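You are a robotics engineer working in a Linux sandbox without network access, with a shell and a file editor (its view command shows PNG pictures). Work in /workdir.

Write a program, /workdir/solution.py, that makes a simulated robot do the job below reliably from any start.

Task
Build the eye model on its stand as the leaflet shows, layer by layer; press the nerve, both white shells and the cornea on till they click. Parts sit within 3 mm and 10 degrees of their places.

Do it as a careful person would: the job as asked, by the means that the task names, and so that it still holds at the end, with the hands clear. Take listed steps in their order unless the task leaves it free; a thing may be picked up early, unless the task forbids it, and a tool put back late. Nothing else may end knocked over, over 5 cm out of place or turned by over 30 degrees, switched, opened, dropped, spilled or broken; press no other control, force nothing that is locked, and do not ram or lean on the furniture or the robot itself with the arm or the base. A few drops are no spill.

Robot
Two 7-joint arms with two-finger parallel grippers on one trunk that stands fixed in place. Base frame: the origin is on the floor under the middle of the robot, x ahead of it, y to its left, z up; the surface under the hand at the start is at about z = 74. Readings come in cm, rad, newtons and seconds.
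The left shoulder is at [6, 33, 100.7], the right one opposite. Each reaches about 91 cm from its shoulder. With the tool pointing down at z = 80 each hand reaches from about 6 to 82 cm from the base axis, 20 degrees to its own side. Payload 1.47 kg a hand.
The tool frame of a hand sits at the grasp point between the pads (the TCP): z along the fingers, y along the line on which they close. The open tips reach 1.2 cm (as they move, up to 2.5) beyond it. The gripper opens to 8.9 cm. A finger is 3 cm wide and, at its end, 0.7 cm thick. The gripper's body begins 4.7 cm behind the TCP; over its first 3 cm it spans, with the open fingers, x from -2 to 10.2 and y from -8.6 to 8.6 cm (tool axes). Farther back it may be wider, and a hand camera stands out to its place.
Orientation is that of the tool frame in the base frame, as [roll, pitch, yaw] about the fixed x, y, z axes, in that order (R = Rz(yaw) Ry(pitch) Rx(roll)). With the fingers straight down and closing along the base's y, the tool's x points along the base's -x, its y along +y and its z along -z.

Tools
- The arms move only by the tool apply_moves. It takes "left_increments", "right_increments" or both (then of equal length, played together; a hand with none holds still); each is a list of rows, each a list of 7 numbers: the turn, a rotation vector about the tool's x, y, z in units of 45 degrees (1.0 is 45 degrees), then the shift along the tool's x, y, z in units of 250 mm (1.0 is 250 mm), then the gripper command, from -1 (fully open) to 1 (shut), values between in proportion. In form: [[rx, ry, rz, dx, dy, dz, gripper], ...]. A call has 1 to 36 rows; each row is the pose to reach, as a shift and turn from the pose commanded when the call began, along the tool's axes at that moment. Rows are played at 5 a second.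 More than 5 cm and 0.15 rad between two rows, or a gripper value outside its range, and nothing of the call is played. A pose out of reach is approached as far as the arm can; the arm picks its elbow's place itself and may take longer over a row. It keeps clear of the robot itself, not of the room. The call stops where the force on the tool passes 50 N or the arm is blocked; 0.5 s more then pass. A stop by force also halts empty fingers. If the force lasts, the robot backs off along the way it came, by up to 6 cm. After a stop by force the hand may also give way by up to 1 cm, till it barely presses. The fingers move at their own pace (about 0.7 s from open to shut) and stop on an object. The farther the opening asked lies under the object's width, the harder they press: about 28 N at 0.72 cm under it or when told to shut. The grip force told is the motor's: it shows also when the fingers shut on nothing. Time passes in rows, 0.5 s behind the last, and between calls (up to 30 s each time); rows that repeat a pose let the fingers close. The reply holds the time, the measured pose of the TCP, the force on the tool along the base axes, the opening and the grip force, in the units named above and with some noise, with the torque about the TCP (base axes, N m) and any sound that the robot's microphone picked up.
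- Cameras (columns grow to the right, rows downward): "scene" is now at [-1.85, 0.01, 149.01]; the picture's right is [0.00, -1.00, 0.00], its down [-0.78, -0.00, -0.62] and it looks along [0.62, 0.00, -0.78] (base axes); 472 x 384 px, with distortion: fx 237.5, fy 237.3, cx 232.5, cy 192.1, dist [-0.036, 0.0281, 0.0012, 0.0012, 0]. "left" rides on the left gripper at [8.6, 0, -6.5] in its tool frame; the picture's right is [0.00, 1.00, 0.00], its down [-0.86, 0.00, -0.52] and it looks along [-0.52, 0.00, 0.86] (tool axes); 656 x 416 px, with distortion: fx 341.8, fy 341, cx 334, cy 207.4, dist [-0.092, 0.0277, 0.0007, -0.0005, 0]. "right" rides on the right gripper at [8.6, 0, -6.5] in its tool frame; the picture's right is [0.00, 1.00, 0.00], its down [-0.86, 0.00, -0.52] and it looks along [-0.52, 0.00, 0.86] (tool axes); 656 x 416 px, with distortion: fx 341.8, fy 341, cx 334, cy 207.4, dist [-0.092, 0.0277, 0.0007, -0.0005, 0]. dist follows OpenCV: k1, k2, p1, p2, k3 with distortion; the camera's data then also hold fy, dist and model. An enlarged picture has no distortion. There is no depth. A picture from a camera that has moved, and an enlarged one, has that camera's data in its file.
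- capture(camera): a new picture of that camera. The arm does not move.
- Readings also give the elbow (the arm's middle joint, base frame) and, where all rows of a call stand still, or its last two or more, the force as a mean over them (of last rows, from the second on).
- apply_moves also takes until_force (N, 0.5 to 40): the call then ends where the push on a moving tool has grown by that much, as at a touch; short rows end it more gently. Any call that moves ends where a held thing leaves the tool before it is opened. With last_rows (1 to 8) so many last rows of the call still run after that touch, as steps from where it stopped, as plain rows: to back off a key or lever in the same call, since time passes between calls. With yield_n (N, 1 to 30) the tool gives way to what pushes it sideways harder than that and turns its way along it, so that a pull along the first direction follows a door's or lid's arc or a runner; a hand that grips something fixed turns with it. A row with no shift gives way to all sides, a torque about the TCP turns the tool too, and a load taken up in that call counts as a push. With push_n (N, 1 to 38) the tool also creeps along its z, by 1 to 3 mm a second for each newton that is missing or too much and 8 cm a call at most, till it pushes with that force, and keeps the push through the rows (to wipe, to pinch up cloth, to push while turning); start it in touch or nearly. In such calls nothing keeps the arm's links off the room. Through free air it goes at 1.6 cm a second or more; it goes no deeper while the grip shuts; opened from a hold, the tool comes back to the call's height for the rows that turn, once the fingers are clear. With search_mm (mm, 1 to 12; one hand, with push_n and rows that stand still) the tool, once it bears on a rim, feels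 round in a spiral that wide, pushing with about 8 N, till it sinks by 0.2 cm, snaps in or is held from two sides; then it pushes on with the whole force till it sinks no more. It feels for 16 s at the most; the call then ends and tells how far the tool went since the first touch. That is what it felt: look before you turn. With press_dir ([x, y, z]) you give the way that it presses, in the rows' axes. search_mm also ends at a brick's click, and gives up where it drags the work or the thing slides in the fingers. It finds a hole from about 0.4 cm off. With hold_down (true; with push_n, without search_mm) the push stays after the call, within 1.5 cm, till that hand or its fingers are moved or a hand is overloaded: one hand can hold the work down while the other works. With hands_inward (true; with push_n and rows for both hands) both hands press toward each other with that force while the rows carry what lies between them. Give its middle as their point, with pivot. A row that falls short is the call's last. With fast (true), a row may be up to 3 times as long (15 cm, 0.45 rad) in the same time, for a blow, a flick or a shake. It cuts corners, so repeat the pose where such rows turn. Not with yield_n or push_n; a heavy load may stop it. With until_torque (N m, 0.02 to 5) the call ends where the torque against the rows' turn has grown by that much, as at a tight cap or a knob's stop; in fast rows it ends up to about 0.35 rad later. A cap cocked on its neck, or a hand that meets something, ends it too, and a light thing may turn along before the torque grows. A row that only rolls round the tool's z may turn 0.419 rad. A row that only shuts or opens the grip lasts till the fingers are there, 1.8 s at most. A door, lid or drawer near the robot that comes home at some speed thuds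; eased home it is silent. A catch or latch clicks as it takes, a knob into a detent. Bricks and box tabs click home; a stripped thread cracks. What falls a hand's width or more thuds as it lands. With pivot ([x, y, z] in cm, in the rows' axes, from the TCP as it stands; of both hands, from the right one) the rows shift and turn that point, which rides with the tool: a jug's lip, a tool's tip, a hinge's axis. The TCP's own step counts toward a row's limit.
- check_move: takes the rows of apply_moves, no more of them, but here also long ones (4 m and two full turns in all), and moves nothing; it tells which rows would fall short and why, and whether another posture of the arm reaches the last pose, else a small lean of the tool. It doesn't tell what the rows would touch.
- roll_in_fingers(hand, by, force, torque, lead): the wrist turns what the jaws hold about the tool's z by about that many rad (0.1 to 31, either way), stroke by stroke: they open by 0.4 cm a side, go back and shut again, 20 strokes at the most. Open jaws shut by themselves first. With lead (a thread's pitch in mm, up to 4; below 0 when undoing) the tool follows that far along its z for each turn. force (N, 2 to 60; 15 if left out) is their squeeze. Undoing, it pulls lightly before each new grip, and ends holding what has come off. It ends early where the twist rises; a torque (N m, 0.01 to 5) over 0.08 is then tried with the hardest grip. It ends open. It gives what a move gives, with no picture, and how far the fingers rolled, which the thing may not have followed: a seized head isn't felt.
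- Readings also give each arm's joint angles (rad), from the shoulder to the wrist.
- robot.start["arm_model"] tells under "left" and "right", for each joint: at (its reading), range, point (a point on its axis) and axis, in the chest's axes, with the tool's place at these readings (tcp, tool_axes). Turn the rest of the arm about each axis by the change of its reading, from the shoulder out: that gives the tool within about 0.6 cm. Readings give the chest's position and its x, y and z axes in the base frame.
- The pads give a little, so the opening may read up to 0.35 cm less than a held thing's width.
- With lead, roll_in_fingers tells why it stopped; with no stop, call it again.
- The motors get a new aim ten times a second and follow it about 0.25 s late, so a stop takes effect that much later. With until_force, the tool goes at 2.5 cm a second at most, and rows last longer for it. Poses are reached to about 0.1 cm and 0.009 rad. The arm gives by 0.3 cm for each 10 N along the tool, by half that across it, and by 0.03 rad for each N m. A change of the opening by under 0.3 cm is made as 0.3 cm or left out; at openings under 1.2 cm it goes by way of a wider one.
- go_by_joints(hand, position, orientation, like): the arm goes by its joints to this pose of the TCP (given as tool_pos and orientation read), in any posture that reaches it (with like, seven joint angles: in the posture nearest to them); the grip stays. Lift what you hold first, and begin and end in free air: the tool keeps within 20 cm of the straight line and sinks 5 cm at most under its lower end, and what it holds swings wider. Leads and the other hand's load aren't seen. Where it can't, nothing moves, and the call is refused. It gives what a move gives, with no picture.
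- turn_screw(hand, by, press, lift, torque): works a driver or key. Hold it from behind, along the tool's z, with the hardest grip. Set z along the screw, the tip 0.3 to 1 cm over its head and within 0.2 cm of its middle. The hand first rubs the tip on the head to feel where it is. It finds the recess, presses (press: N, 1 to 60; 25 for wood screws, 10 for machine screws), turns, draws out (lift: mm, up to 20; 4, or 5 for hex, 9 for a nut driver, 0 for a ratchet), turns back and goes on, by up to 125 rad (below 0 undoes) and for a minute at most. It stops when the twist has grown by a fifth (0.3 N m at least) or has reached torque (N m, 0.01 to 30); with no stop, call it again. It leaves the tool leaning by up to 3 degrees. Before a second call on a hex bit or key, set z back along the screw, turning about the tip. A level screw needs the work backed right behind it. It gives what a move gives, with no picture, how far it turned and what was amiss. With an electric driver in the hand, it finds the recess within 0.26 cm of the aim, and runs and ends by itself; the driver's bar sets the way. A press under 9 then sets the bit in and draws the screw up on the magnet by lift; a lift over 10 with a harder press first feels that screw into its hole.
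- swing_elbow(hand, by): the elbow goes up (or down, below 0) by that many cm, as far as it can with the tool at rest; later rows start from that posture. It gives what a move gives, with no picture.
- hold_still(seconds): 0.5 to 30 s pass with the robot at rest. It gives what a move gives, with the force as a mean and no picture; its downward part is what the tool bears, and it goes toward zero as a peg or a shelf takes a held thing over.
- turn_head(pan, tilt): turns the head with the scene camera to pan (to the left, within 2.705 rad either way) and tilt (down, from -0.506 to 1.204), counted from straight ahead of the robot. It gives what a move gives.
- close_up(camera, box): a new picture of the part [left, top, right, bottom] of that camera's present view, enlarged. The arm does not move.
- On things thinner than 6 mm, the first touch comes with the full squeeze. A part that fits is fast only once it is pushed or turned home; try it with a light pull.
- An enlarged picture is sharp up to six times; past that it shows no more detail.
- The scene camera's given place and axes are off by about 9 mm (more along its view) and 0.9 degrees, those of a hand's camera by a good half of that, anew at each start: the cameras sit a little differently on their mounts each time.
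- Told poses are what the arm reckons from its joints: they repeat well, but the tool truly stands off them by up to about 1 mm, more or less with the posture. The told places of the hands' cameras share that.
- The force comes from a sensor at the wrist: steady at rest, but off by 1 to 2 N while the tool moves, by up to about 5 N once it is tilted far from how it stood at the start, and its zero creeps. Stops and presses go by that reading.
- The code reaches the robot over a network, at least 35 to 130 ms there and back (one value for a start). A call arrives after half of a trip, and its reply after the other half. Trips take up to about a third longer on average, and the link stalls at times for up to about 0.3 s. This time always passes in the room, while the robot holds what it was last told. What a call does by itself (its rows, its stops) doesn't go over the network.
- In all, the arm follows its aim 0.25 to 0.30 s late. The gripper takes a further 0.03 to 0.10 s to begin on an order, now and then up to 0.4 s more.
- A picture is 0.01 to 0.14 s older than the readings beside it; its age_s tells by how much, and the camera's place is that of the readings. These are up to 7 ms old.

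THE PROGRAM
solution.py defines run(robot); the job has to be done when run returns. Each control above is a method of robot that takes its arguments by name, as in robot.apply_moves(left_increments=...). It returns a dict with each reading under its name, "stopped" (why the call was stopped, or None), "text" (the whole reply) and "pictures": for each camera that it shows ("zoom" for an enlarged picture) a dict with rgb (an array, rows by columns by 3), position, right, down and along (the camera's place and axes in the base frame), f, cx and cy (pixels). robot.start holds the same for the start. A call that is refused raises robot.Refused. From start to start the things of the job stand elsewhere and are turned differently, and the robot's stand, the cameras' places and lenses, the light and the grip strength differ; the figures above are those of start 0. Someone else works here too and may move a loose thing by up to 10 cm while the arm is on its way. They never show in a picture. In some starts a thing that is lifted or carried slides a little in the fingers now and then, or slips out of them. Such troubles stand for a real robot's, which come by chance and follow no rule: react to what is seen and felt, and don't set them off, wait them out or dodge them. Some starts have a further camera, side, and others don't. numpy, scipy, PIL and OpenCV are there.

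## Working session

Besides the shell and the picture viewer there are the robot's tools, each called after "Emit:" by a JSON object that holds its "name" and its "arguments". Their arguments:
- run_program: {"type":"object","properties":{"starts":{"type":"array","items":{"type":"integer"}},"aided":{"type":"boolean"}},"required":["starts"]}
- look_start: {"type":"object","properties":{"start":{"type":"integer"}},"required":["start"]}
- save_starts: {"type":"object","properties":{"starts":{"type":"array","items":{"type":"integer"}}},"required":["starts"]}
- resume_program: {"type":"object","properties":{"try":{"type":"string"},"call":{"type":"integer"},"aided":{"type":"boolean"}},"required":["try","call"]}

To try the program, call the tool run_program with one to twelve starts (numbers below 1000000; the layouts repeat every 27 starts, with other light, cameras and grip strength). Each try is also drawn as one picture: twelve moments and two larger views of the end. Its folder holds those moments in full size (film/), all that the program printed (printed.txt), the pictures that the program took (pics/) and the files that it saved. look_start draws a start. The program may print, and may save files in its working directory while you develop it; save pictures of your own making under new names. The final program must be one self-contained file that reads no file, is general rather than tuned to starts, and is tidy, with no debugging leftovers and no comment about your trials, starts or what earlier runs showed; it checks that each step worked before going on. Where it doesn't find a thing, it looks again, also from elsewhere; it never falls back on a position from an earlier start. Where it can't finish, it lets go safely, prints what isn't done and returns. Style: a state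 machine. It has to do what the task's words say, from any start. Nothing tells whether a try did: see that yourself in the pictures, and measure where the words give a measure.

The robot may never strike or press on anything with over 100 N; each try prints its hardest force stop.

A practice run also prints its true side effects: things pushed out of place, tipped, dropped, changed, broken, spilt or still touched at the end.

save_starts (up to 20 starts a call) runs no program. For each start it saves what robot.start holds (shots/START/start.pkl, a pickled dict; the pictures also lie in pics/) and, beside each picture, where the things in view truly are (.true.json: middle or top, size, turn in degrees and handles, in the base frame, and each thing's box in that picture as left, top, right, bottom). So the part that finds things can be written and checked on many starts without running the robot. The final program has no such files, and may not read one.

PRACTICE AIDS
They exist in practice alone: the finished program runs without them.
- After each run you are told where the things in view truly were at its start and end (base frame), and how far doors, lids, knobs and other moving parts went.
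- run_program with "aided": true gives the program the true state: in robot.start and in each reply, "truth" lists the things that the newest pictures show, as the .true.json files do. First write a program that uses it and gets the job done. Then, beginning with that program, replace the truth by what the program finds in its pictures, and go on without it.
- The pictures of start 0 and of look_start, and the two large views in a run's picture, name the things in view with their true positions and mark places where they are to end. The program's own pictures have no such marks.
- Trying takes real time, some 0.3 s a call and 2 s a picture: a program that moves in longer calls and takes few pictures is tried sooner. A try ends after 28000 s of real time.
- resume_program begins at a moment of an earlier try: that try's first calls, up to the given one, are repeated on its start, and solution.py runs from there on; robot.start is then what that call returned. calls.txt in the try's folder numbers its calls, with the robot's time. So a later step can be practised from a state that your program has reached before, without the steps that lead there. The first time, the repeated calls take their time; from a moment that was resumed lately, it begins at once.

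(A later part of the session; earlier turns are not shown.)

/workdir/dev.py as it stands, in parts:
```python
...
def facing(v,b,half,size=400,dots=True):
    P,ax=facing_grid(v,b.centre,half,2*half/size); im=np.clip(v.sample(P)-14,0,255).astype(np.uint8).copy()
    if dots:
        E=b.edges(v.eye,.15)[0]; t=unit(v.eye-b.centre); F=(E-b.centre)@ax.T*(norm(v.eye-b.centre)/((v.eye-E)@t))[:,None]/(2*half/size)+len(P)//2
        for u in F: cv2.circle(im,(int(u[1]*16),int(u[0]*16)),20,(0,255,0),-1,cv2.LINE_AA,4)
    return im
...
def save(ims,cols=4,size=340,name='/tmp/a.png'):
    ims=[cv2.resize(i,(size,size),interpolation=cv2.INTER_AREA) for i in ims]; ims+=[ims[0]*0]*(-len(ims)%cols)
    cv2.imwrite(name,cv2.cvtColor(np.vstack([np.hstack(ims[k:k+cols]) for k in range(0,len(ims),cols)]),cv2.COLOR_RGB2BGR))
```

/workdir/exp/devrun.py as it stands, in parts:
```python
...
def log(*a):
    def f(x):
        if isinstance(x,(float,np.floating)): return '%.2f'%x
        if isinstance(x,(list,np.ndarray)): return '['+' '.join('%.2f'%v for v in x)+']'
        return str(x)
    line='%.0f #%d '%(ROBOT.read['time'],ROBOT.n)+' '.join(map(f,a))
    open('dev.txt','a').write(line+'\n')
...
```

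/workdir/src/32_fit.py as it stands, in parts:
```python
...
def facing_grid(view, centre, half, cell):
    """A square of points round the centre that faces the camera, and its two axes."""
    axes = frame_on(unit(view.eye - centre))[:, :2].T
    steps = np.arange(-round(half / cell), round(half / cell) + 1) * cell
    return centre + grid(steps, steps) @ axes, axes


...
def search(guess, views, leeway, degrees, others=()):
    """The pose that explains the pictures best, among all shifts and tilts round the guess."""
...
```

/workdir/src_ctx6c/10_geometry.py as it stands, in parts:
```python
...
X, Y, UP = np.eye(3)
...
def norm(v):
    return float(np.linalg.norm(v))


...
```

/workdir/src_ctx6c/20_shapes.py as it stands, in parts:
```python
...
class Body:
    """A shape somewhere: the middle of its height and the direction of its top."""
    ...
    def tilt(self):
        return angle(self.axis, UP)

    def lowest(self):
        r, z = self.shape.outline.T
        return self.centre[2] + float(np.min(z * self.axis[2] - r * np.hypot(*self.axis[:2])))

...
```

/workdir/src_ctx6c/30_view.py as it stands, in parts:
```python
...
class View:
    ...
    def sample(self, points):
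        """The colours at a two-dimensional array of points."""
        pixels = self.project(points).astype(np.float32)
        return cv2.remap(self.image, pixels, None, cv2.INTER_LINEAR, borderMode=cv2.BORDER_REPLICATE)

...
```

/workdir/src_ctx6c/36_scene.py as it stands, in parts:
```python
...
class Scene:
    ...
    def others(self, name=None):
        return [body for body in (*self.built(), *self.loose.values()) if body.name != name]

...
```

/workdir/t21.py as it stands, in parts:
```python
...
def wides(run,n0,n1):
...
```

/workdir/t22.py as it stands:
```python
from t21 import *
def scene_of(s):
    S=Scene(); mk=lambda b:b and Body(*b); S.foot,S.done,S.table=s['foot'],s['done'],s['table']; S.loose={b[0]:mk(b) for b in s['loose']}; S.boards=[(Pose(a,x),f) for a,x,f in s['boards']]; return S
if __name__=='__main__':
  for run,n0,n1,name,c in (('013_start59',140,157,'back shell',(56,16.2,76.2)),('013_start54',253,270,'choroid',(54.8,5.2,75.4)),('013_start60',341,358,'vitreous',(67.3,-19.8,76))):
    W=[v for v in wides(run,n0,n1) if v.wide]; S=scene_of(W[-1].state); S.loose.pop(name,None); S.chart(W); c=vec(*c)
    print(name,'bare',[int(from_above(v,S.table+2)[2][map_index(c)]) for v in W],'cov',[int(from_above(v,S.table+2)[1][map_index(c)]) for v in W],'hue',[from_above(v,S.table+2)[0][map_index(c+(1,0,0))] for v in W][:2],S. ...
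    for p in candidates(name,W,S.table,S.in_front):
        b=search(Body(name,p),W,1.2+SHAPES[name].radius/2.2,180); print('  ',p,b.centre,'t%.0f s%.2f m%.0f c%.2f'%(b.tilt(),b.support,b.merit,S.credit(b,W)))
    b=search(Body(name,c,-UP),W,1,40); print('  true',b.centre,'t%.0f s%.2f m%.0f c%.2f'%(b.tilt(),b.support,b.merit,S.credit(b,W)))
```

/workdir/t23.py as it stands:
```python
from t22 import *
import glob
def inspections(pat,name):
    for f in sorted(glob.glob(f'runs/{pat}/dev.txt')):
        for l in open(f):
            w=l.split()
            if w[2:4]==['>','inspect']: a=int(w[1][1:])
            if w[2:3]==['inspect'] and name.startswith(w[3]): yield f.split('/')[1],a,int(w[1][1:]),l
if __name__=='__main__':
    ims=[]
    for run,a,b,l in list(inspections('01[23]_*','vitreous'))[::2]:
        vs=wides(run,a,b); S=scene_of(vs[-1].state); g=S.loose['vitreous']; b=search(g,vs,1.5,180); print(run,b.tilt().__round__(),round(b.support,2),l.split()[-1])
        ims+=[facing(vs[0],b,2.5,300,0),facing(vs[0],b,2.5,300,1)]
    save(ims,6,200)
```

```bash
cd /workdir && cat t21.py | head -20; cat > t24.py <<'E'
from t23 import *
ims=[]
for run,a,b,l in list(inspections('014_*','cornea')):
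    vs=wides(run,a,b); S=scene_of(vs[-1].state); g=S.loose['cornea']; tt=l.split()[-1]
    up=search(Body('cornea',g.centre),vs,1.5,30,S.others('cornea')); dn=search(Body('cornea',g.centre,-UP),vs,1.5,30,S.others('cornea'))
    print(run,a,'true',tt,'up t%.0f s%.2f m%.1f low%.2f'%(up.tilt(),up.support,up.merit,up.lowest()-S.table),'dn t%.0f s%.2f m%.1f low%.2f'%(dn.tilt(),dn.support,dn.merit,dn.lowest()-S.table))
    if len(ims)<24 and tt in('180','0'): ims+=[facing(vs[0],up,2.2,300,0),facing(vs[1],up,2.2,300,0)]
save(ims,6,230)
E
python t24.py
```

```text
from t20 import *
def wides(run,n0,n1):
    E=entries(run); st=next(E)['reply']
    class R: start=st
    job=Job(R); out=[]
    for e in E:
        if n0<e['n']<=n1 and 'camera' in e['kw']:
            s=e['state']; job.link.readings=e['read']; h=job.hands[HANDS.index(e['kw']['camera'])]
            m,white,held,off=s[h.side]; h.camera=Camera(); h.camera.mount=Pose(*m); h.camera.white=white
            d=e['reply']['pictures'][h.side if e['call']=='capture' else 'zoom']; v=h._view(d); v.rgb=d['rgb']; v.n=e['n']; v.wide=e['call']=='capture'; v.state=s; out.append(v)
    return out
if __name__=='__main__':
    ims=[]
    for run,n0,n1,name,c in (('013_start59',140,157,'back shell',(56,16.2,76.2)),('013_start54',253,343,'choroid',(54.8,5.2,75.4)),('013_start60',364,372,'vitreous',(67.3,-19.8,76))):
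        vs=[v for v in wides(run,n0,n1) if share_in_view(Body(name,c),v)>.9][:2]
        b=search(Body(name,c,-UP),vs,1,40); print(name,[v.n for v in vs],b.centre,b.axis,b.support)
        for v in vs: ims+=[facing(v,b,b.shape.reach*1.1,340,d) for d in (0,1)]
    save(ims,4,300)
014_start81 35 true 0 up t1 s0.87 m86.0 low0.85 dn t178 s0.85 m86.6 low0.51
014_start81 74 true 180 up t1 s0.83 m80.6 low0.28 dn t178 s0.81 m79.4 low-0.06
014_start82 104 true 0 up t0 s0.92 m94.7 low0.76 dn t179 s0.90 m95.2 low0.41
014_start82 143 true 180 up t1 s0.89 m92.4 low0.20 dn t178 s0.88 m89.7 low-0.16
014_start84 35 true 0 up t0 s0.89 m92.0 low0.93 dn t179 s0.88 m89.3 low0.57
014_start84 72 true 90 up t30 s0.52 m31.6 low0.31 dn t151 s0.31 m2.3 low0.62
014_start84 93 true 0 up t1 s0.89 m90.0 low0.01 dn t179 s0.87 m89.5 low-0.34
014_start86 35 true 0 up t0 s0.82 m79.1 low0.91 dn t179 s0.78 m75.1 low0.54
014_start86 72 true 180 up t1 s0.85 m87.3 low0.31 dn t178 s0.84 m85.2 low-0.05
014_start88 85 true 0 up t0 s0.87 m87.6 low0.83 dn t179 s0.85 m85.6 low0.47
014_start88 123 true 180 up t1 s0.87 m88.9 low0.29 dn t179 s0.85 m84.7 low-0.06
014_start89 35 true 0 up t1 s0.84 m82.2 low0.86 dn t179 s0.83 m82.6 low0.53
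014_start89 73 true 90 up t30 s0.46 m24.6 low0.48 dn t151 s0.39 m14.2 low0.48
014_start89 94 true 0 up t0 s0.90 m90.7 low-0.01 dn t179 s0.88 m93.2 low-0.36
014_start92 154 true 35 up t34 s0.79 m77.8 low-0.10 dn t145 s0.77 m71.5 low-0.08
014_start92 193 true 90 up t33 s0.48 m25.8 low0.37 dn t150 s0.30 m-0.5 low0.94
014_start92 214 true 0 up t0 s0.91 m92.0 low-0.08 dn t180 s0.90 m96.1 low-0.43
014_start94 36 true 0 up t1 s0.82 m80.3 low0.88 dn t179 s0.82 m81.0 low0.53
014_start94 73 true 0 up t0 s0.87 m85.9 low-0.07 dn t180 s0.84 m86.3 low-0.42
```

View /tmp/a.png

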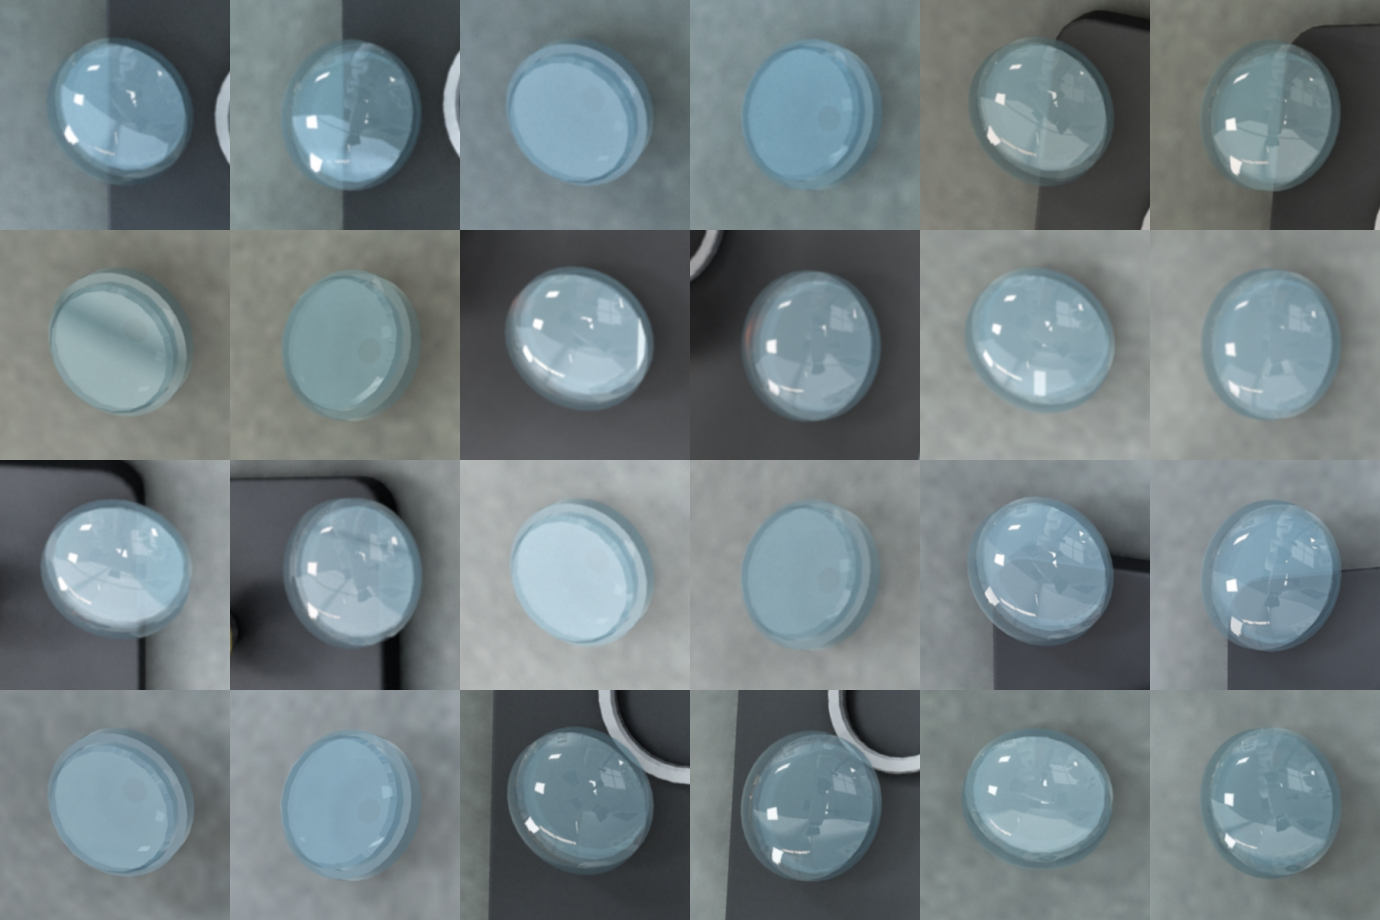

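```bash
cd /workdir && cat > t25.py <<'E'
from t23 import *
def glint(body,view):
    pts=facing_grid(view,body.centre,1.3,0.03)[0]
    br=np.log(view.sample(pts)).mean(2).astype(np.float32)
    top=cv2.morphologyEx(br,cv2.MORPH_TOPHAT,np.ones((11,11)))
    r=np.linalg.norm(pts-body.centre,axis=2)
    return [float(top[r<R].max()) for R in (0.6,0.8,1.0)]
for run,a,b,l in list(inspections('01[1234]_*','cornea')):
    try:
        vs=wides(run,a,b); S=scene_of(vs[-1].state); g=S.loose['cornea']
    except Exception as e: print(run,a,'skip'); continue
    up=search(g,vs,1.5,180,S.others('cornea'))
    print(run,a,l[l.index(' at '):].strip(),'t%.0f s%.2f'%(up.tilt(),up.support),np.array([glint(up,v) for v in vs]).T.tolist().__repr__() and np.array([glint(up,v) for v in vs]).T.ravel())
E
python t25.py
```

```text
011_start27 507 at [51.4 -29.6 75.5] t1 err [0.15 0.14 0.05] tilt 0 t1 s0.92 [0.55 0.52 0.55 0.52 0.59 0.58]
011_start29 526 at [53.5 -8.4 75.5] t1 err [0.05 0.02 0.04] tilt 0 t1 s0.91 [0.39 0.34 0.39 0.36 0.39 0.37]
011_start29 541 at [52.9 -9.2 74.6] t98 err [-10.50 -1.46 -0.92] tilt 0 t98 s0.10 [0.03 0.02 0.03 0.03 1.16 0.03]
011_start29 563 at [63.4 -7.7 75.6] t0 err [-0.03 -0.00 0.11] tilt 0 t0 s0.88 [0.44 0.4  0.44 0.4  0.44 0.48]
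011_start31 579 at [54.8 -32.3 75.8] t9 err [0.06 -0.12 0.06] tilt 9 t9 s0.87 [0.41 0.63 0.41 0.66 0.52 0.66]
011_start31 613 at [57.7 -31.3 75.8] t0 err [0.08 -0.11 0.11] tilt 0 t0 s0.91 [0.48 0.64 0.48 0.65 0.48 0.66]
011_start33 553 at [53.8 -27.7 75.6] t0 err [0.04 0.10 0.14] tilt 0 t0 s0.85 [0.33 0.45 0.39 0.5  0.39 0.5 ]
011_start34 598 at [57.4 -34.0 75.6] t1 err [0.07 -0.06 0.08] tilt 0 t1 s0.88 [0.49 0.7  0.49 0.7  0.52 0.7 ]
011_start36 504 at [53.2 -18.7 75.5] t0 err [0.06 -0.14 0.00] tilt 0 t0 s0.91 [0.4  0.36 0.4  0.36 0.4  0.42]
011_start36 645 at [50.1 -31.8 85.8] t1 err [0.07 -0.16 -0.02] tilt 0 t1 s0.77 [0.42 0.52 0.42 0.56 0.42 0.61]
011_start38 486 at [46.2 -23.0 75.2] t35 err [-0.15 -0.18 -0.01] tilt 35 t35 s0.76 [0.54 0.48 0.54 0.48 0.54 0.54]
011_start38 505 at [48.1 -2.3 93.6] t60 err [0.10 -0.15 0.05] tilt 62 t61 s0.63 [0.61 0.44 0.61 0.44 0.61 0.44]
011_start38 523 at [43.5 3.8 74.4] t177 err [0.08 -0.01 -0.32] tilt 0 t177 s0.77 [0.42 0.37 0.42 0.47 0.49 0.58]
011_start38 542 at [48.1 2.2 86.7] t91 err [-0.01 -0.23 -0.14] tilt 92 t85 s0.37 [0.31 0.15 1.28 0.21 1.28 0.84]
011_start38 553 at [48.0 2.3 86.8] t74 err [-0.06 -0.12 -0.03] tilt 92 t86 s0.40 [0.16 0.19 1.54 0.22 1.54 0.83]
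012_start28 424 at [55.0 -29.2 75.5] t0 err [0.08 0.09 -0.04] tilt 0 t0 s0.93 [0.54 0.58 0.54 0.58 0.54 0.58]
012_start29 484 at [53.5 -8.3 75.6] t0 err [0.03 0.05 0.08] tilt 0 t0 s0.91 [0.38 0.36 0.38 0.36 0.39 0.38]
012_start29 494 at [52.8 -9.1 74.6] t98 err [-4.18 3.31 -0.94] tilt 0 t98 s0.11 [0.03 0.03 0.03 0.03 1.14 0.03]
012_start29 516 at [57.0 -12.4 75.6] t5 err [0.04 0.01 0.06] tilt 0 t5 s0.83 [0.41 0.38 0.41 0.38 0.41 0.4 ]
012_start35 445 at [57.2 -35.2 75.5] t1 err [-0.10 0.01 -0.02] tilt 0 t1 s0.86 [0.4  0.53 0.43 0.53 0.44 0.53]
012_start36 567 at [53.1 -18.7 75.5] t0 err [0.05 -0.11 0.03] tilt 0 t0 s0.91 [0.41 0.37 0.41 0.37 0.41 0.45]
012_start37 421 at [49.2 -11.7 75.6] t0 err [0.13 -0.02 0.09] tilt 0 t0 s0.88 [0.31 0.29 0.31 0.29 0.31 0.36]
012_start37 431 at [50.8 -12.9 76.0] t107 err [-2.73 1.53 0.46] tilt 0 t107 s0.11 [0.02 0.03 0.02 0.03 0.02 0.03]
012_start37 454 at [53.6 -14.4 75.6] t5 err [0.12 -0.01 0.07] tilt 0 t5 s0.82 [0.51 0.48 0.51 0.51 0.51 0.53]
012_start38 568 at [46.2 -23.0 75.2] t35 err [-0.14 -0.18 -0.00] tilt 35 t35 s0.77 [0.52 0.5  0.52 0.5  0.52 0.54]
012_start38 589 at [55.8 -31.1 74.6] t1 err [-0.22 -0.17 -0.13] tilt 0 t1 s0.88 [0.53 0.5  0.53 0.5  0.53 0.5 ]
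012_start39 460 at [50.3 -10.8 75.7] t1 err [0.07 0.04 0.04] tilt 0 t1 s0.86 [0.58 0.59 0.6  0.59 0.64 0.59]
012_start40 464 at [69.4 -19.5 75.6] t0 err [0.03 -0.15 0.12] tilt 0 t0 s0.90 [0.42 0.34 0.42 0.35 0.42 0.44]
012_start40 474 at [68.5 -19.0 79.4] t92 err [-6.51 -2.48 3.88] tilt 0 t92 s0.03 [0.04 0.03 0.04 0.03 0.04 0.03]
012_start40 496 at [75.0 -16.8 75.6] t1 err [0.02 -0.26 0.11] tilt 0 t1 s0.82 [0.51 0.48 0.51 0.65 0.6  0.65]
013_start57 802 at [65.1 -22.0 75.6] t0 err [-0.07 0.07 0.08] tilt 0 t0 s0.89 [0.44 0.64 0.79 0.8  0.8  0.83]
013_start58 526 at [54.9 -32.3 75.9] t9 err [0.19 -0.13 0.15] tilt 9 t9 s0.79 [0.75 0.67 0.75 0.79 0.94 0.79]
013_start61 745 at [57.1 -34.1 75.4] t1 err [-0.25 -0.16 -0.10] tilt 0 t1 s0.83 [0.4  0.66 0.46 0.66 0.52 0.69]
013_start67 526 at [69.4 -19.3 75.6] t0 err [0.01 0.11 0.11] tilt 0 t0 s0.87 [0.64 0.61 0.64 0.61 0.68 0.61]
014_start81 35 at [51.2 -29.7 75.5] t1 err [-0.11 0.04 0.04] tilt 0 t1 s0.87 [0.52 0.47 0.52 0.47 0.52 0.51]
014_start81 74 at [42.0 -36.9 75.0] t1 err [-0.08 0.04 0.27] tilt 180 t1 s0.83 [0.03 0.04 0.05 0.1  0.08 0.19]
014_start82 104 at [54.9 -29.3 75.6] t0 err [-0.01 -0.01 0.11] tilt 0 t0 s0.92 [0.5  0.47 0.5  0.56 0.5  0.57]
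014_start82 143 at [46.1 -29.0 75.0] t1 err [-0.04 -0.07 0.35] tilt 180 t1 s0.89 [0.06 0.03 0.16 0.09 0.16 0.27]
014_start84 35 at [65.2 -22.0 75.6] t0 err [-0.00 0.09 0.09] tilt 0 t0 s0.89 [0.38 0.5  0.42 0.51 0.42 0.51]
014_start84 72 at [51.7 -22.2 75.4] t91 err [0.09 0.04 -0.12] tilt 90 t91 s0.78 [0.65 0.52 0.65 0.63 0.65 0.63]
014_start84 93 at [51.6 -15.0 74.7] t1 err [0.09 0.04 -0.03] tilt 0 t1 s0.89 [0.4  0.35 0.42 0.43 0.42 0.43]
014_start86 35 at [48.3 -2.6 75.5] t0 err [0.03 0.11 0.03] tilt 0 t0 s0.82 [0.38 0.38 0.38 0.4  0.38 0.48]
014_start86 72 at [55.8 -27.1 74.9] t1 err [0.07 0.13 0.24] tilt 180 t1 s0.85 [0.03 0.03 0.04 0.11 0.06 0.17]
014_start88 85 at [57.3 -34.0 75.5] t1 err [-0.01 -0.13 0.03] tilt 0 t1 s0.87 [0.51 0.49 0.51 0.49 0.51 0.49]
014_start88 123 at [51.5 -33.1 75.0] t1 err [0.02 -0.13 0.30] tilt 180 t1 s0.87 [0.03 0.02 0.04 0.11 0.15 0.27]
014_start89 35 at [57.5 -35.2 75.6] t1 err [0.16 -0.02 0.09] tilt 0 t1 s0.84 [0.61 0.6  0.62 0.61 0.75 0.61]
014_start89 73 at [44.9 -34.4 75.4] t91 err [0.16 -0.15 -0.07] tilt 90 t91 s0.81 [0.21 0.24 0.21 0.76 0.36 0.76]
014_start89 94 at [48.8 -14.5 74.7] t1 err [0.11 -0.05 0.01] tilt 0 t1 s0.90 [0.44 0.25 0.44 0.58 0.44 0.59]
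014_start92 154 at [46.3 -22.7 75.1] t34 err [0.02 0.13 -0.13] tilt 35 t34 s0.79 [0.51 0.37 0.51 0.37 0.51 0.37]
014_start92 193 at [40.3 -17.7 75.2] t91 err [-0.00 0.16 -0.27] tilt 90 t91 s0.81 [0.17 0.49 0.19 0.56 0.2  0.56]
014_start92 214 at [55.8 -30.8 74.5] t0 err [0.05 0.16 -0.19] tilt 0 t0 s0.91 [0.32 0.42 0.32 0.42 0.32 0.42]
014_start94 36 at [69.3 -19.3 75.7] t1 err [-0.13 0.09 0.17] tilt 0 t1 s0.83 [0.49 0.55 0.49 0.55 0.49 0.55]
014_start94 73 at [50.4 -8.7 74.7] t0 err [-0.05 0.05 0.02] tilt 0 t0 s0.87 [0.5  0.28 0.5  0.55 0.52 0.55]
```

```bash
cd /workdir && cat src/40_hand.py src/50_plan.py
```

```text
# ---------------------------------------------------------------- the hands

FINGERS_DOWN = np.diag([-1.0, 1.0, -1.0])
TIDY_POSTURE = [0.1, -0.3, 0.0, 2.2, 0.0, 1.2, -2.6]


def tool_axes(yaw, lean=0.0):
    """Fingers down with the camera towards the robot, turned by yaw; a lean lowers the camera."""
    return turn(UP, yaw) @ FINGERS_DOWN @ turn(Y, -lean)


class Slipped(Exception):
    """What a hand held has left its fingers."""


class Stuck(Exception):
    """An arm has met something, or finds no way on from where it is."""


class Link:
    """The robot's controls. It keeps the newest readings, and whether a click was heard."""

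    def __init__(self, robot):
        self.robot, self.readings, self.clicked = robot, robot.start, False

    def call(self, control, **arguments):
        reply = getattr(self.robot, control)(**arguments)
        self.clicked |= any(word in str(reply.get("heard")) for word in ("snap", "click"))
        if "left_tool_pos" in reply:
            self.readings = reply
        return reply


class Hand:
    """One arm. Poses are those of the fingers, as the hand's camera reports them. What it holds is in its own frame."""

    def __init__(self, link, side):
        self.link, self.side, self.sign = link, side, 1 if side == "left" else -1
        self.start = link.robot.start
        self.shoulder = vec(*self.start["chest position"]) + self.start["arm_model"][side]["point"][0]
        self.camera, self.offset, self.asked, self.held, self.stopped = Camera(), Pose(), WIDEST, None, None

    def _read(self, name):
        return self.link.readings[f"{self.side}_{name}"]

    @property
    def told(self):
        return Pose(self._read("tool_pos"), Rotation.from_euler("xyz", self._read("orientation")).as_matrix())

    @property
    def pose(self):
        return self.told @ self.offset

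    @property
    def opening(self):
        return self._read("opening")

    @property
    def force(self):
        return vec(*self._read("ft_force"))

    @property
    def joints(self):
        return self._read("joint angles")

    def _view(self, picture, held=None):
        view = View(picture, self.camera, self.opening, held)
        self.offset = self.told.inverse() @ view.tool
        return view

    def look(self):
        return self._view(self.link.call("capture", camera=self.side)["pictures"][self.side], self.held)

    def outlook(self, pose):
        """The camera's field of view in that pose."""
        view = View(self.start["pictures"][self.side], self.camera, self.opening)
        view.tool = pose
        return view

    def zoom(self, body, margin):
        """An enlarged picture of the body and of what lies round it."""
        wide = self.outlook(self.pose)
        across = frame_on(unit(body.centre - wide.eye))[:, :2].T * (body.shape.reach + margin)
        middle = wide.project(body.centre)
        half = max(np.linalg.norm(wide.project(body.centre + np.vstack([across, -across])) - middle, axis=1).max(), 20)
        middle = np.clip(middle, 0, wide.size)
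        box = np.concatenate([np.maximum(middle - half, 0), np.minimum(middle + half, wide.size)])
        return self._view(self.link.call("close_up", camera=self.side, box=box.tolist())["pictures"]["zoom"])

    def winding(self, pose):
        """How far the wrist is rolled from its stop (0 to 360 degrees), and the tool's lean as a rotation vector."""
        lean = swing(-UP, pose.axes[:, 2])
        yaw = heading(-lean.T @ pose.axes[:, 0])
        return self.sign * (yaw - self._bearing(pose.at, lean)) % 360, rotvec(lean)

    def spare_reach(self, pose):
        """How much farther the wrist could go from the shoulder."""
        along = pose.axes[:, 2]
        arm = pose.at - 24.68 * along - self.shoulder
        return 64.87 - np.hypot(arm @ along, norm(np.cross(arm, along)) - 7.6)

    def wrist_bend(self, pose):
        """How far the tool is bent down from the line of the forearm, as a sine. Near 0 the wrist flips over."""
        arm = pose.at - 24.68 * pose.axes[:, 2] - self.shoulder
        out = unit(level(arm))
        arm -= 7.6 * square_to(out, pose.axes[:, 2])
        length = np.clip(norm(arm), 6, 65)
        pitch = np.arccos((length ** 2 + 314) / (70.2 * length)) - np.arctan2(arm[2], arm @ out) + 0.22
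        return -pose.axes[:, 2] @ (out * np.sin(pitch) + UP * np.cos(pitch))

    def _bearing(self, at, lean):
        return heading(at + 25 * lean[:, 2] - self.shoulder)

    def path(self, goals, step, degrees):
        """Poses through the goals. The wrist rolls the way round that stays off its stop."""
        at, (wound, lean) = self.pose.at, self.winding(self.pose)
        wound += 360 * round((180 + np.degrees(self.joints[6]) - wound) / 360)
        poses = []
        for goal in goals:
            goal_wound, goal_lean = self.winding(goal)
            if abs(goal_wound - wound) > 335:
                goal_wound -= np.copysign(360, goal_wound - wound)
            start_yaw = self._bearing(at, rotation(lean)) + self.sign * wound
            goal_yaw = self._bearing(goal.at, rotation(goal_lean)) + self.sign * goal_wound
            swept = abs(goal_yaw - start_yaw) + np.degrees(norm(goal_lean - lean))
            count = int(max(norm(goal.at - at) / step, swept / degrees)) + 1
            for k in np.arange(1, count + 1) / count:
                axes = rotation(lean + k * (goal_lean - lean)) @ tool_axes(start_yaw + k * (goal_yaw - start_yaw))
                poses.append(Pose(at + k * (goal.at - at), axes))
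            at, wound, lean = goal.at, goal_wound, goal_lean
        return poses

    def _rows(self, poses, openings=None):
        rows, turned, from_here = [], np.zeros(3), self.pose.inverse()
        for pose, opening in zip(poses, openings or [self.asked] * len(poses)):
            step = from_here @ pose
            short = rotvec(step.axes)
            turned = min((short, short - 2 * np.pi * unit(short)), key=lambda way: norm(way - turned))
            grip = float(np.clip(1 - 2 * opening / WIDEST, -1, 1))
            rows.append([*(turned / (np.pi / 4)).tolist(), *(step.at / 25).tolist(), grip])
        return {self.side + "_increments": rows}

    def _move(self, control, **arguments):
        self.stopped = self.link.call(control, **arguments)["stopped"]
        if self.held and ("left the tool" in str(self.stopped) or self.opening < 2 * self.held.shape.radius - 0.65):
            raise Slipped
        return not self.stopped

    def _play(self, poses, openings=None, **options):
        return self._move("apply_moves", **self._rows(poses, openings), **options)

    def reaches(self, *goals):
        reply = self.link.call("check_move", **self._rows(self.path(goals, 30, 40)))
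        return not any("fall short" in key for key in reply)

    def is_at(self, goal):
        return norm(self.pose.at - goal.at) < 0.4 and norm(rotvec(self.pose.axes.T @ goal.axes)) < 0.04

    def go(self, *goals, step=4.0, **options):
        """Moves through the goals; tells whether the last one was reached."""
        poses = self.path(goals, step, 8.0)
        while poses:
            if not self._play(poses[:22], **options):
                return False
            poses = poses[22:]
            if poses and norm(poses[0].at - self.pose.at) > step + 0.6:
                return False
        return self.is_at(goals[-1])

    def withdraw(self, goal):
        """Leaves a place where the hand may have been pressing, so that one move may not be enough."""
        return any(self.go(goal, step=1.5) for _ in range(3))

    def go_by_joints(self, goal):
        try:
            return self._move("go_by_joints", hand=self.side, position=goal.at.tolist(), like=TIDY_POSTURE,
                              orientation=Rotation.from_matrix(goal.axes).as_euler("xyz").tolist())
        except self.link.robot.Refused:
            return self.go(goal)

    def set_fingers(self, opening):
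        """Opens or shuts the fingers gently."""
        self.asked = float(np.clip(opening, 0, WIDEST))
        count = int(np.clip(abs(self.asked - self.opening) / 0.32, 1, 8))
        openings = np.linspace(self.opening, self.asked, count + 1)[1:].tolist() + [self.asked]
        self._play([self.pose] * len(openings), openings)

    def bear_down(self, force, rest, depth):
        """Pushes down harder and harder, up to that force, a click or that depth, then eases off again.
        Rest is the force read in free air. The hand gives way to what pushes it sideways."""
        give, inward, was_clicked = 0.03, unit(level(self.shoulder - self.pose.at)), self.link.clicked
        floor, self.stopped = self.pose.at[2] - depth, None
        for aim in (force, 1.0):
            for _ in range(14):
                felt, height = self.force - rest, self.pose.at[2]
                missing = aim - felt[2]
                over = height < floor or self.link.clicked != was_clicked or self.stopped
                if (missing < 0.8 or over) if aim == force else missing > -1.5:
                    break
                down = give * min(missing, max((52 - felt[2]) / 5, 2))
                step = 0.015 * level(felt) + down * (0.25 * inward - UP)
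                self._play([self.pose.shifted(step * k) for k in (1 / 3, 2 / 3, 1)])
                gained = (self.force - rest - felt)[2]
                if abs(gained) > 1.5:
                    give = np.clip((down + self.pose.at[2] - height) / gained, 0.025, min(0.085, 1.7 * give))
                log(' bear', self.force - rest, self.pose.at, give * 100, self.link.clicked, self.stopped)  #dev

    def meets_a_hold(self, rest):
        """Lifts what is held a little; tells whether it pulls back, and then lowers the hand again."""
        start = self.pose
        for _ in range(8):
            self._play([self.pose.shifted(UP * 0.1)] * 2)
            log(' pull', self.force - rest, self.pose.at - start.at)  #dev
            if (rest - self.force)[2] > 3.5:
                self.bear_down(0.9, rest, 0.3)
                return True
        return False

    def feel_for_hole(self):
        """Feels round with a light push till what the hand holds sinks in."""
        self._play([self.pose] * 4, push_n=10, search_mm=4, press_dir=(-UP @ self.pose.axes).tolist())


# ---------------------------------------------------------------- planning

STEEPEST = 57.0  # degrees that the tool may lean from straight down to take or to fit a part
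RELAY_COST = 25.0  # the cost of putting a part down to take it anew
HOPELESS = 170.0  # grasps that cost more aren't tried


@functools.lru_cache(None)
def finger_points(opening, margin=0.0):
    """Points on the fingers in the tool frame; a margin makes them wider and thicker, but no longer."""
    x, out, behind = grid(np.linspace(-1, 1, 9), (0, 0.5, 1), (0, 0.5, 1.2, 2.2, 3.2, 4.2, 5.2)).reshape(-1, 3).T
    finger = np.column_stack([x * (PAD + margin), opening / 2 + out * (finger_thickness(behind) + margin), tip_depth(opening) - behind])
    return np.vstack([finger, finger * (1, -1, 1)])


@functools.lru_cache(None)
def body_points(opening):
    """Points on the rest of the hand, which is taken as three boxes: its body, its camera and its wrist."""
    span, faces = max(opening / 2 + 4.2, 6.0), []
    for low, high in (((-2, -span, -11), (2, span, -4.7)), ((2, -3, -10), (10.2, 3, -4.7)), ((-4.4, -4.4, -30), (4.4, 4.4, -11))):
        points = grid(*[np.linspace(a, b, int((b - a) / 1.8) + 2) for a, b in zip(low, high)]).reshape(-1, 3)
        faces.append(points[((points == low) | (points == high)).any(1)])
    return np.vstack(faces)


def hand_room(scene, pose, opening):
    """The room round the hand; its body counts as a centimetre thicker than it is."""
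    opening = round(opening, 1)
    return min(scene.room(pose @ finger_points(opening)), scene.room(pose @ body_points(opening)) - 1.0)


def crowding(room, enough=0.8):
    """A cost that grows as the room round the hand shrinks, and steeply once there is none."""
    return 10 * max(enough - room, 0) + 300 * max(0.1 - room, 0)


def body_crowding(scene, pose, opening):
    return crowding(scene.room(pose @ body_points(round(opening, 1))) - 0.5, 1.3)


def strain(hand, pose):
    """A cost for how near the pose is to what the arm can't do."""
    wound, lean = hand.winding(pose)
    spare = hand.spare_reach(pose)
    if spare < 0.6 or not 12 < wound < 348:
        return np.inf
    return (2 * max(3 - spare, 0) + 100 * max(0.35 - hand.wrist_bend(pose), 0) + 0.02 * abs(wound - 45) + 0.2 * max(25 - wound, 0)
            + 0.08 * np.degrees(norm(lean)))


def cheapest_first(options, extra_cost, limit=70.0):
    """Gives (cost, option) in order of the whole cost. The dear extra cost is worked out only where it can matter."""
    heap = [(cost, k, False) for k, (cost, _) in enumerate(options) if cost < limit]
    heapq.heapify(heap)
    while heap and heap[0][0] < limit:
        cost, k, whole = heapq.heappop(heap)
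        if whole:
            yield cost, options[k][1]
        else:
            heapq.heappush(heap, (cost + extra_cost(options[k][1]), k, True))


def approach(pose):
    """The way out of a grasp: upward, between the pads."""
    return square_to(UP, pose.axes[:, 1])


def raised(hand, pose, by):
    """The pose lifted, and drawn in towards the shoulder where the arm would be too short."""
    lifted = pose.shifted(approach(pose) * by)
    return lifted.shifted(unit(level(hand.shoulder - pose.at)) * 1.2 * max(0.8 - hand.spare_reach(lifted), 0))


def lookouts(scene, hand, body, apart_from):
    """Poses, with their costs, from which the hand's camera sees the body, away from the given eyes."""
    options, distance = [], 17 + body.shape.reach
    for yaw, lean in itertools.product(range(0, 360, 15), (0, 12, 24)):
        axes = tool_axes(yaw, lean)
        pose = Pose(body.centre - axes @ (CAMERA @ (UP * distance)), axes)
        if all(norm(pose @ CAMERA.at - eye) > 0.42 * distance for eye in apart_from):
            options.append((strain(hand, pose), pose))

    def extra_cost(pose):
        hidden = 0 if scene.is_on_model(body) else 1 - share_seen(body, hand.outlook(pose), scene.others(body.name))
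        return crowding(hand_room(scene, pose, WIDEST), 2.0) + 30 * max(hidden - 0.1, 0)

    return cheapest_first(options, extra_cost)


def placements(scene, hand, part, held):
    """Poses of the hand, with their costs, that bring what it holds into its seat."""
    tilted, options = swing(FINGERS_DOWN @ held.axis, UP) @ FINGERS_DOWN, []
    for yaw in range(0, 360, 10) if angle(held.axis, -UP) < STEEPEST else ():
        axes = turn(UP, yaw) @ tilted
        pose = Pose(scene.seat(part).centre - axes @ held.centre, axes)
        options.append((strain(hand, pose) + strain(hand, pose.shifted(UP * 3)) / 4, pose))

    def extra_cost(pose):
        height = release_height(scene, part, pose)
        return 8 * height + 150 * max(height - part.drop - 0.1, 0) + body_crowding(scene, pose, part.width)

    return cheapest_first(options, extra_cost)


def release_height(scene, part, pose):
    """How far over the pose the fingers can open without touching anything."""
    fingers = np.vstack([finger_points(round(part.width + gap, 1)) for gap in (-0.2, 0.5)])
    height = 0.0
    while height < 3:
        missing = 0.05 - scene.room(pose @ fingers + UP * height, part.name)
        if missing <= 0.005:
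            break
        height += max(missing, 0.03)
    return height


def viewpoint(scene, hand, part, goal):
    """A pose little over the goal from which the camera sees the model past the held part."""
    def shown(pose):
        view, held = hand.outlook(pose), [pose @ hand.held]
        return min(share_seen(scene.guide(part), view, held), share_seen(scene.model(), view, held), 0.55)

    back = -unit(level(goal.axes[:, 0]))
    poses = [raised(hand, goal.shifted(back * aside), up) for up, aside in ((3.5, 0), (6, 0), (8, 0), (4, 5), (4, 8))]
    return max(poses, key=shown)


def free_places(scene, hand, part):
    """A few places on the bare table, with their costs, where the part can be put down."""
    free = scene.bare.copy()
    for body in scene.others(part.name):
        free &= distances(body.centre) > body.shape.reach
    costs = (5 * np.maximum(part.shape.reach + 4 - inside(free), 0) + 0.3 * np.abs(distances(hand.shoulder) - 50)
             + 0.15 * distances(hand.pose.at))
    places = []
    for _ in range(4):
        place = vec(*MAP[np.unravel_index(costs.argmin(), costs.shape)], scene.table)
        places.append((costs.min(), place))
        costs[distances(place) < 9] = np.inf
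    return places


def unrest(part, tilt):
    """The cost of leaving a part on the table at this tilt. The nerve can only lie."""
    if part is NERVE:
        return 0.5 * abs(tilt - 90)
    return 0.2 * tilt if tilt < part.safe_tilt else 80 + 0.1 * (180 - tilt)


@functools.lru_cache(None)
def hand_depth(lean, width):
    """How high over the table the TCP has to stay at this lean."""
    heights = tool_axes(0, lean)[2]
    return max(0.1 - (finger_points(round(width + 0.3, 1)) @ heights).min(), 0.8 - (body_points(width) @ heights).min())


def lettings(part, held):
    """For each lean of the tool over the table: the cost of letting the part go there, and the TCP's height."""
    for lean in range(-80, 55, 5):
        body = Pose(axes=tool_axes(0, lean)) @ held
        height = max(hand_depth(lean, part.width), -body.lowest())
        yield unrest(part, body.tilt()) + 5 * (height + body.lowest()), lean, height


def put_downs(scene, hand, part):
    """Poses, with their costs, in which to let the held part go on the table so that it can be taken better."""
    options, best = [], sorted(lettings(part, hand.held))[:10]
    for (far, place), (cost, lean, height), yaw in itertools.product(free_places(scene, hand, part), best, range(0, 360, 15)):
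        axes = tool_axes(yaw, lean)
        pose = Pose(place + UP * height - level(axes @ hand.held.centre), axes)
        options.append((far + cost + strain(hand, pose), pose))

    def extra_cost(pose):
        cost = crowding(scene.room(pose @ finger_points(round(part.width + 0.6, 1))) + 0.1, 0) + body_crowding(scene, pose, part.width) / 4
        if part is NERVE:
            body = pose @ hand.held
            next_grasp = Pose(body.at_height(part.pinch) + UP * 2.5, tool_axes(heading(body.axis), -50))
            cost += 3 * min(strain(hand, next_grasp) + body_crowding(scene, next_grasp, part.width), 20)
        return cost

    return cheapest_first(options, extra_cost, 200.0)


def holds(part):
    """Ways to hold a part: the tool's lean from its axis, the height pinched, the bite, and a cost."""
    for lean in range(-180, 180, 5):
        if abs(lean) < STEEPEST:
            for bite in part.bites:
                yield lean, part.pinch, bite, (0.15 * abs(lean) if part is not NERVE else 0) + 10 * (part.bites[0] - bite)
        else:
            for bite in (0.55, 0.4, 0.2):
                yield lean, part.shape.waist, bite, 12 * (0.55 - bite)


def grasps(scene, hand, part, body):
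    """Ways to take the part, as a cost, the hand's pose and its opening, best first. Where the part can't go
    straight onto the model, the cost includes putting it down and taking it anew."""
    options, onward, width = [], {}, round(part.width, 1)
    spins = frame_on(body.axis, UP if 3 < body.tilt() < 177 else X)
    for spin, (lean, pinch, bite, cost) in itertools.product(range(0, 360, 15), holds(part)):
        axes = spins @ tool_axes(spin, lean)
        if angle(axes[:, 2], -UP) > STEEPEST or abs(axes[2, 1]) > 0.5:
            continue
        for x in {0.0, round(-np.clip(2 * axes[2, 0], -1.1, 1.1), 1)}:
            pose = Pose(body.at_height(pinch) - axes @ vec(x, 0, tip_depth(part.width) - bite), axes)
            relayed = RELAY_COST * (abs(lean) > STEEPEST)
            options.append((cost + relayed + strain(hand, pose) + abs(x) + 8 * abs(axes[2, 1]), pose))

    def widest(pose):
        """The cost of the best opening to come down with, and that opening."""
        costs = []
        for gap in (1.4, 0.7):
            thin, thick = (scene.room(pose @ finger_points(round(width + gap, 1), margin), part.name) for margin in (0, 0.4))
            costs.append((crowding(thin, 0) + 15 * max(min(thin, 0.1) - thick, 0) + 4 * (1.4 - gap), width + gap))
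        return min(costs)

    def extra_cost(pose):
        cost = crowding(scene.room(pose @ finger_points(width), part.name), 0) + body_crowding(scene, pose, width + 1.4)
        if cost > 100:
            return np.inf
        held = pose.inverse() @ body
        key = (*np.round(held.centre, 2), *np.round(held.axis, 2))
        if key not in onward:
            direct = next(placements(scene, hand, part, held), (np.inf,))[0]
            relayed = RELAY_COST * (angle(held.axis, -UP) < STEEPEST)
            onward[key] = direct if direct < relayed else relayed + min(lettings(part, held))[0]
        return cost + widest(pose)[0] + onward[key]

    for cost, pose in cheapest_first(options, extra_cost, HOPELESS):
        yield cost, pose, widest(pose)[1]


def grasp_cost(scene, hand, part):
    return next(grasps(scene, hand, part, scene.loose[part.name]), (HOPELESS,))[0]


def blocker(scene, hand, part, cost):
    """The nearest loose part, if this one would be much easier to take without its neighbours."""
    def gap(other):
        return norm(scene.loose[other.name].centre - scene.loose[part.name].centre) - other.shape.radius - part.shape.reach

    near = [other for other in PARTS if other is not part and other.name in scene.loose and gap(other) < 3]
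    if cost < 2 * RELAY_COST or not near:
        return None
    cleared = copy.copy(scene)
    cleared.loose = {name: body for name, body in scene.loose.items() if all(name != other.name for other in near)}
    return min(near, key=gap) if grasp_cost(cleared, hand, part) < cost - RELAY_COST else None


def pressings(scene, hand, part):
    """Poses, with their costs, in which the fingertips lie on the part in its seat."""
    top, options = scene.seat(part).at_height(part.press_at), []
    for yaw, lean in itertools.product(range(0, 360, 15), (0, 5, 10, 15)):
        axes = tool_axes(yaw, lean)
        pose = Pose(top - axes[:, 2] * tip_depth(part.press_opening), axes)
        options.append((strain(hand, pose) + strain(hand, pose.shifted(UP * 3)) / 4 + 2 * lean, pose))
    return cheapest_first(options, lambda pose: body_crowding(scene, pose, part.press_opening))


def routes(scene, hand, goal):
    """Ways to the goal that keep the hand, and what it holds, clear of everything."""
    opening, load = max(hand.opening, hand.asked), hand.held and hand.held.surface()

    def room(pose):
        free = hand_room(scene, pose, opening)
        return min(free, scene.room(pose @ load) + 0.5) if hand.held else free

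    def waypoint(pose, height, inward):
        pose = pose.shifted(UP * max(scene.table + height - pose.at[2], 0) + unit(level(hand.shoulder - pose.at)) * inward)
        return raised(hand, pose, 0)

    enough = min(1.6, room(hand.pose) - 0.15, room(goal) - 0.15)
    ways = [[goal]]
    for inward, height in itertools.product((0, 8, 16), (8, 12, 17, 23, 30)):
        first, last = waypoint(hand.pose, height, inward), waypoint(goal, height, inward)
        ways += [[last, goal], [first, goal], [first, last, goal]]
    for way in ways:
        if all(hand.spare_reach(pose) > 0.1 and room(pose) >= enough for pose in hand.path(way, 2.0, 10.0)):
            yield way
```

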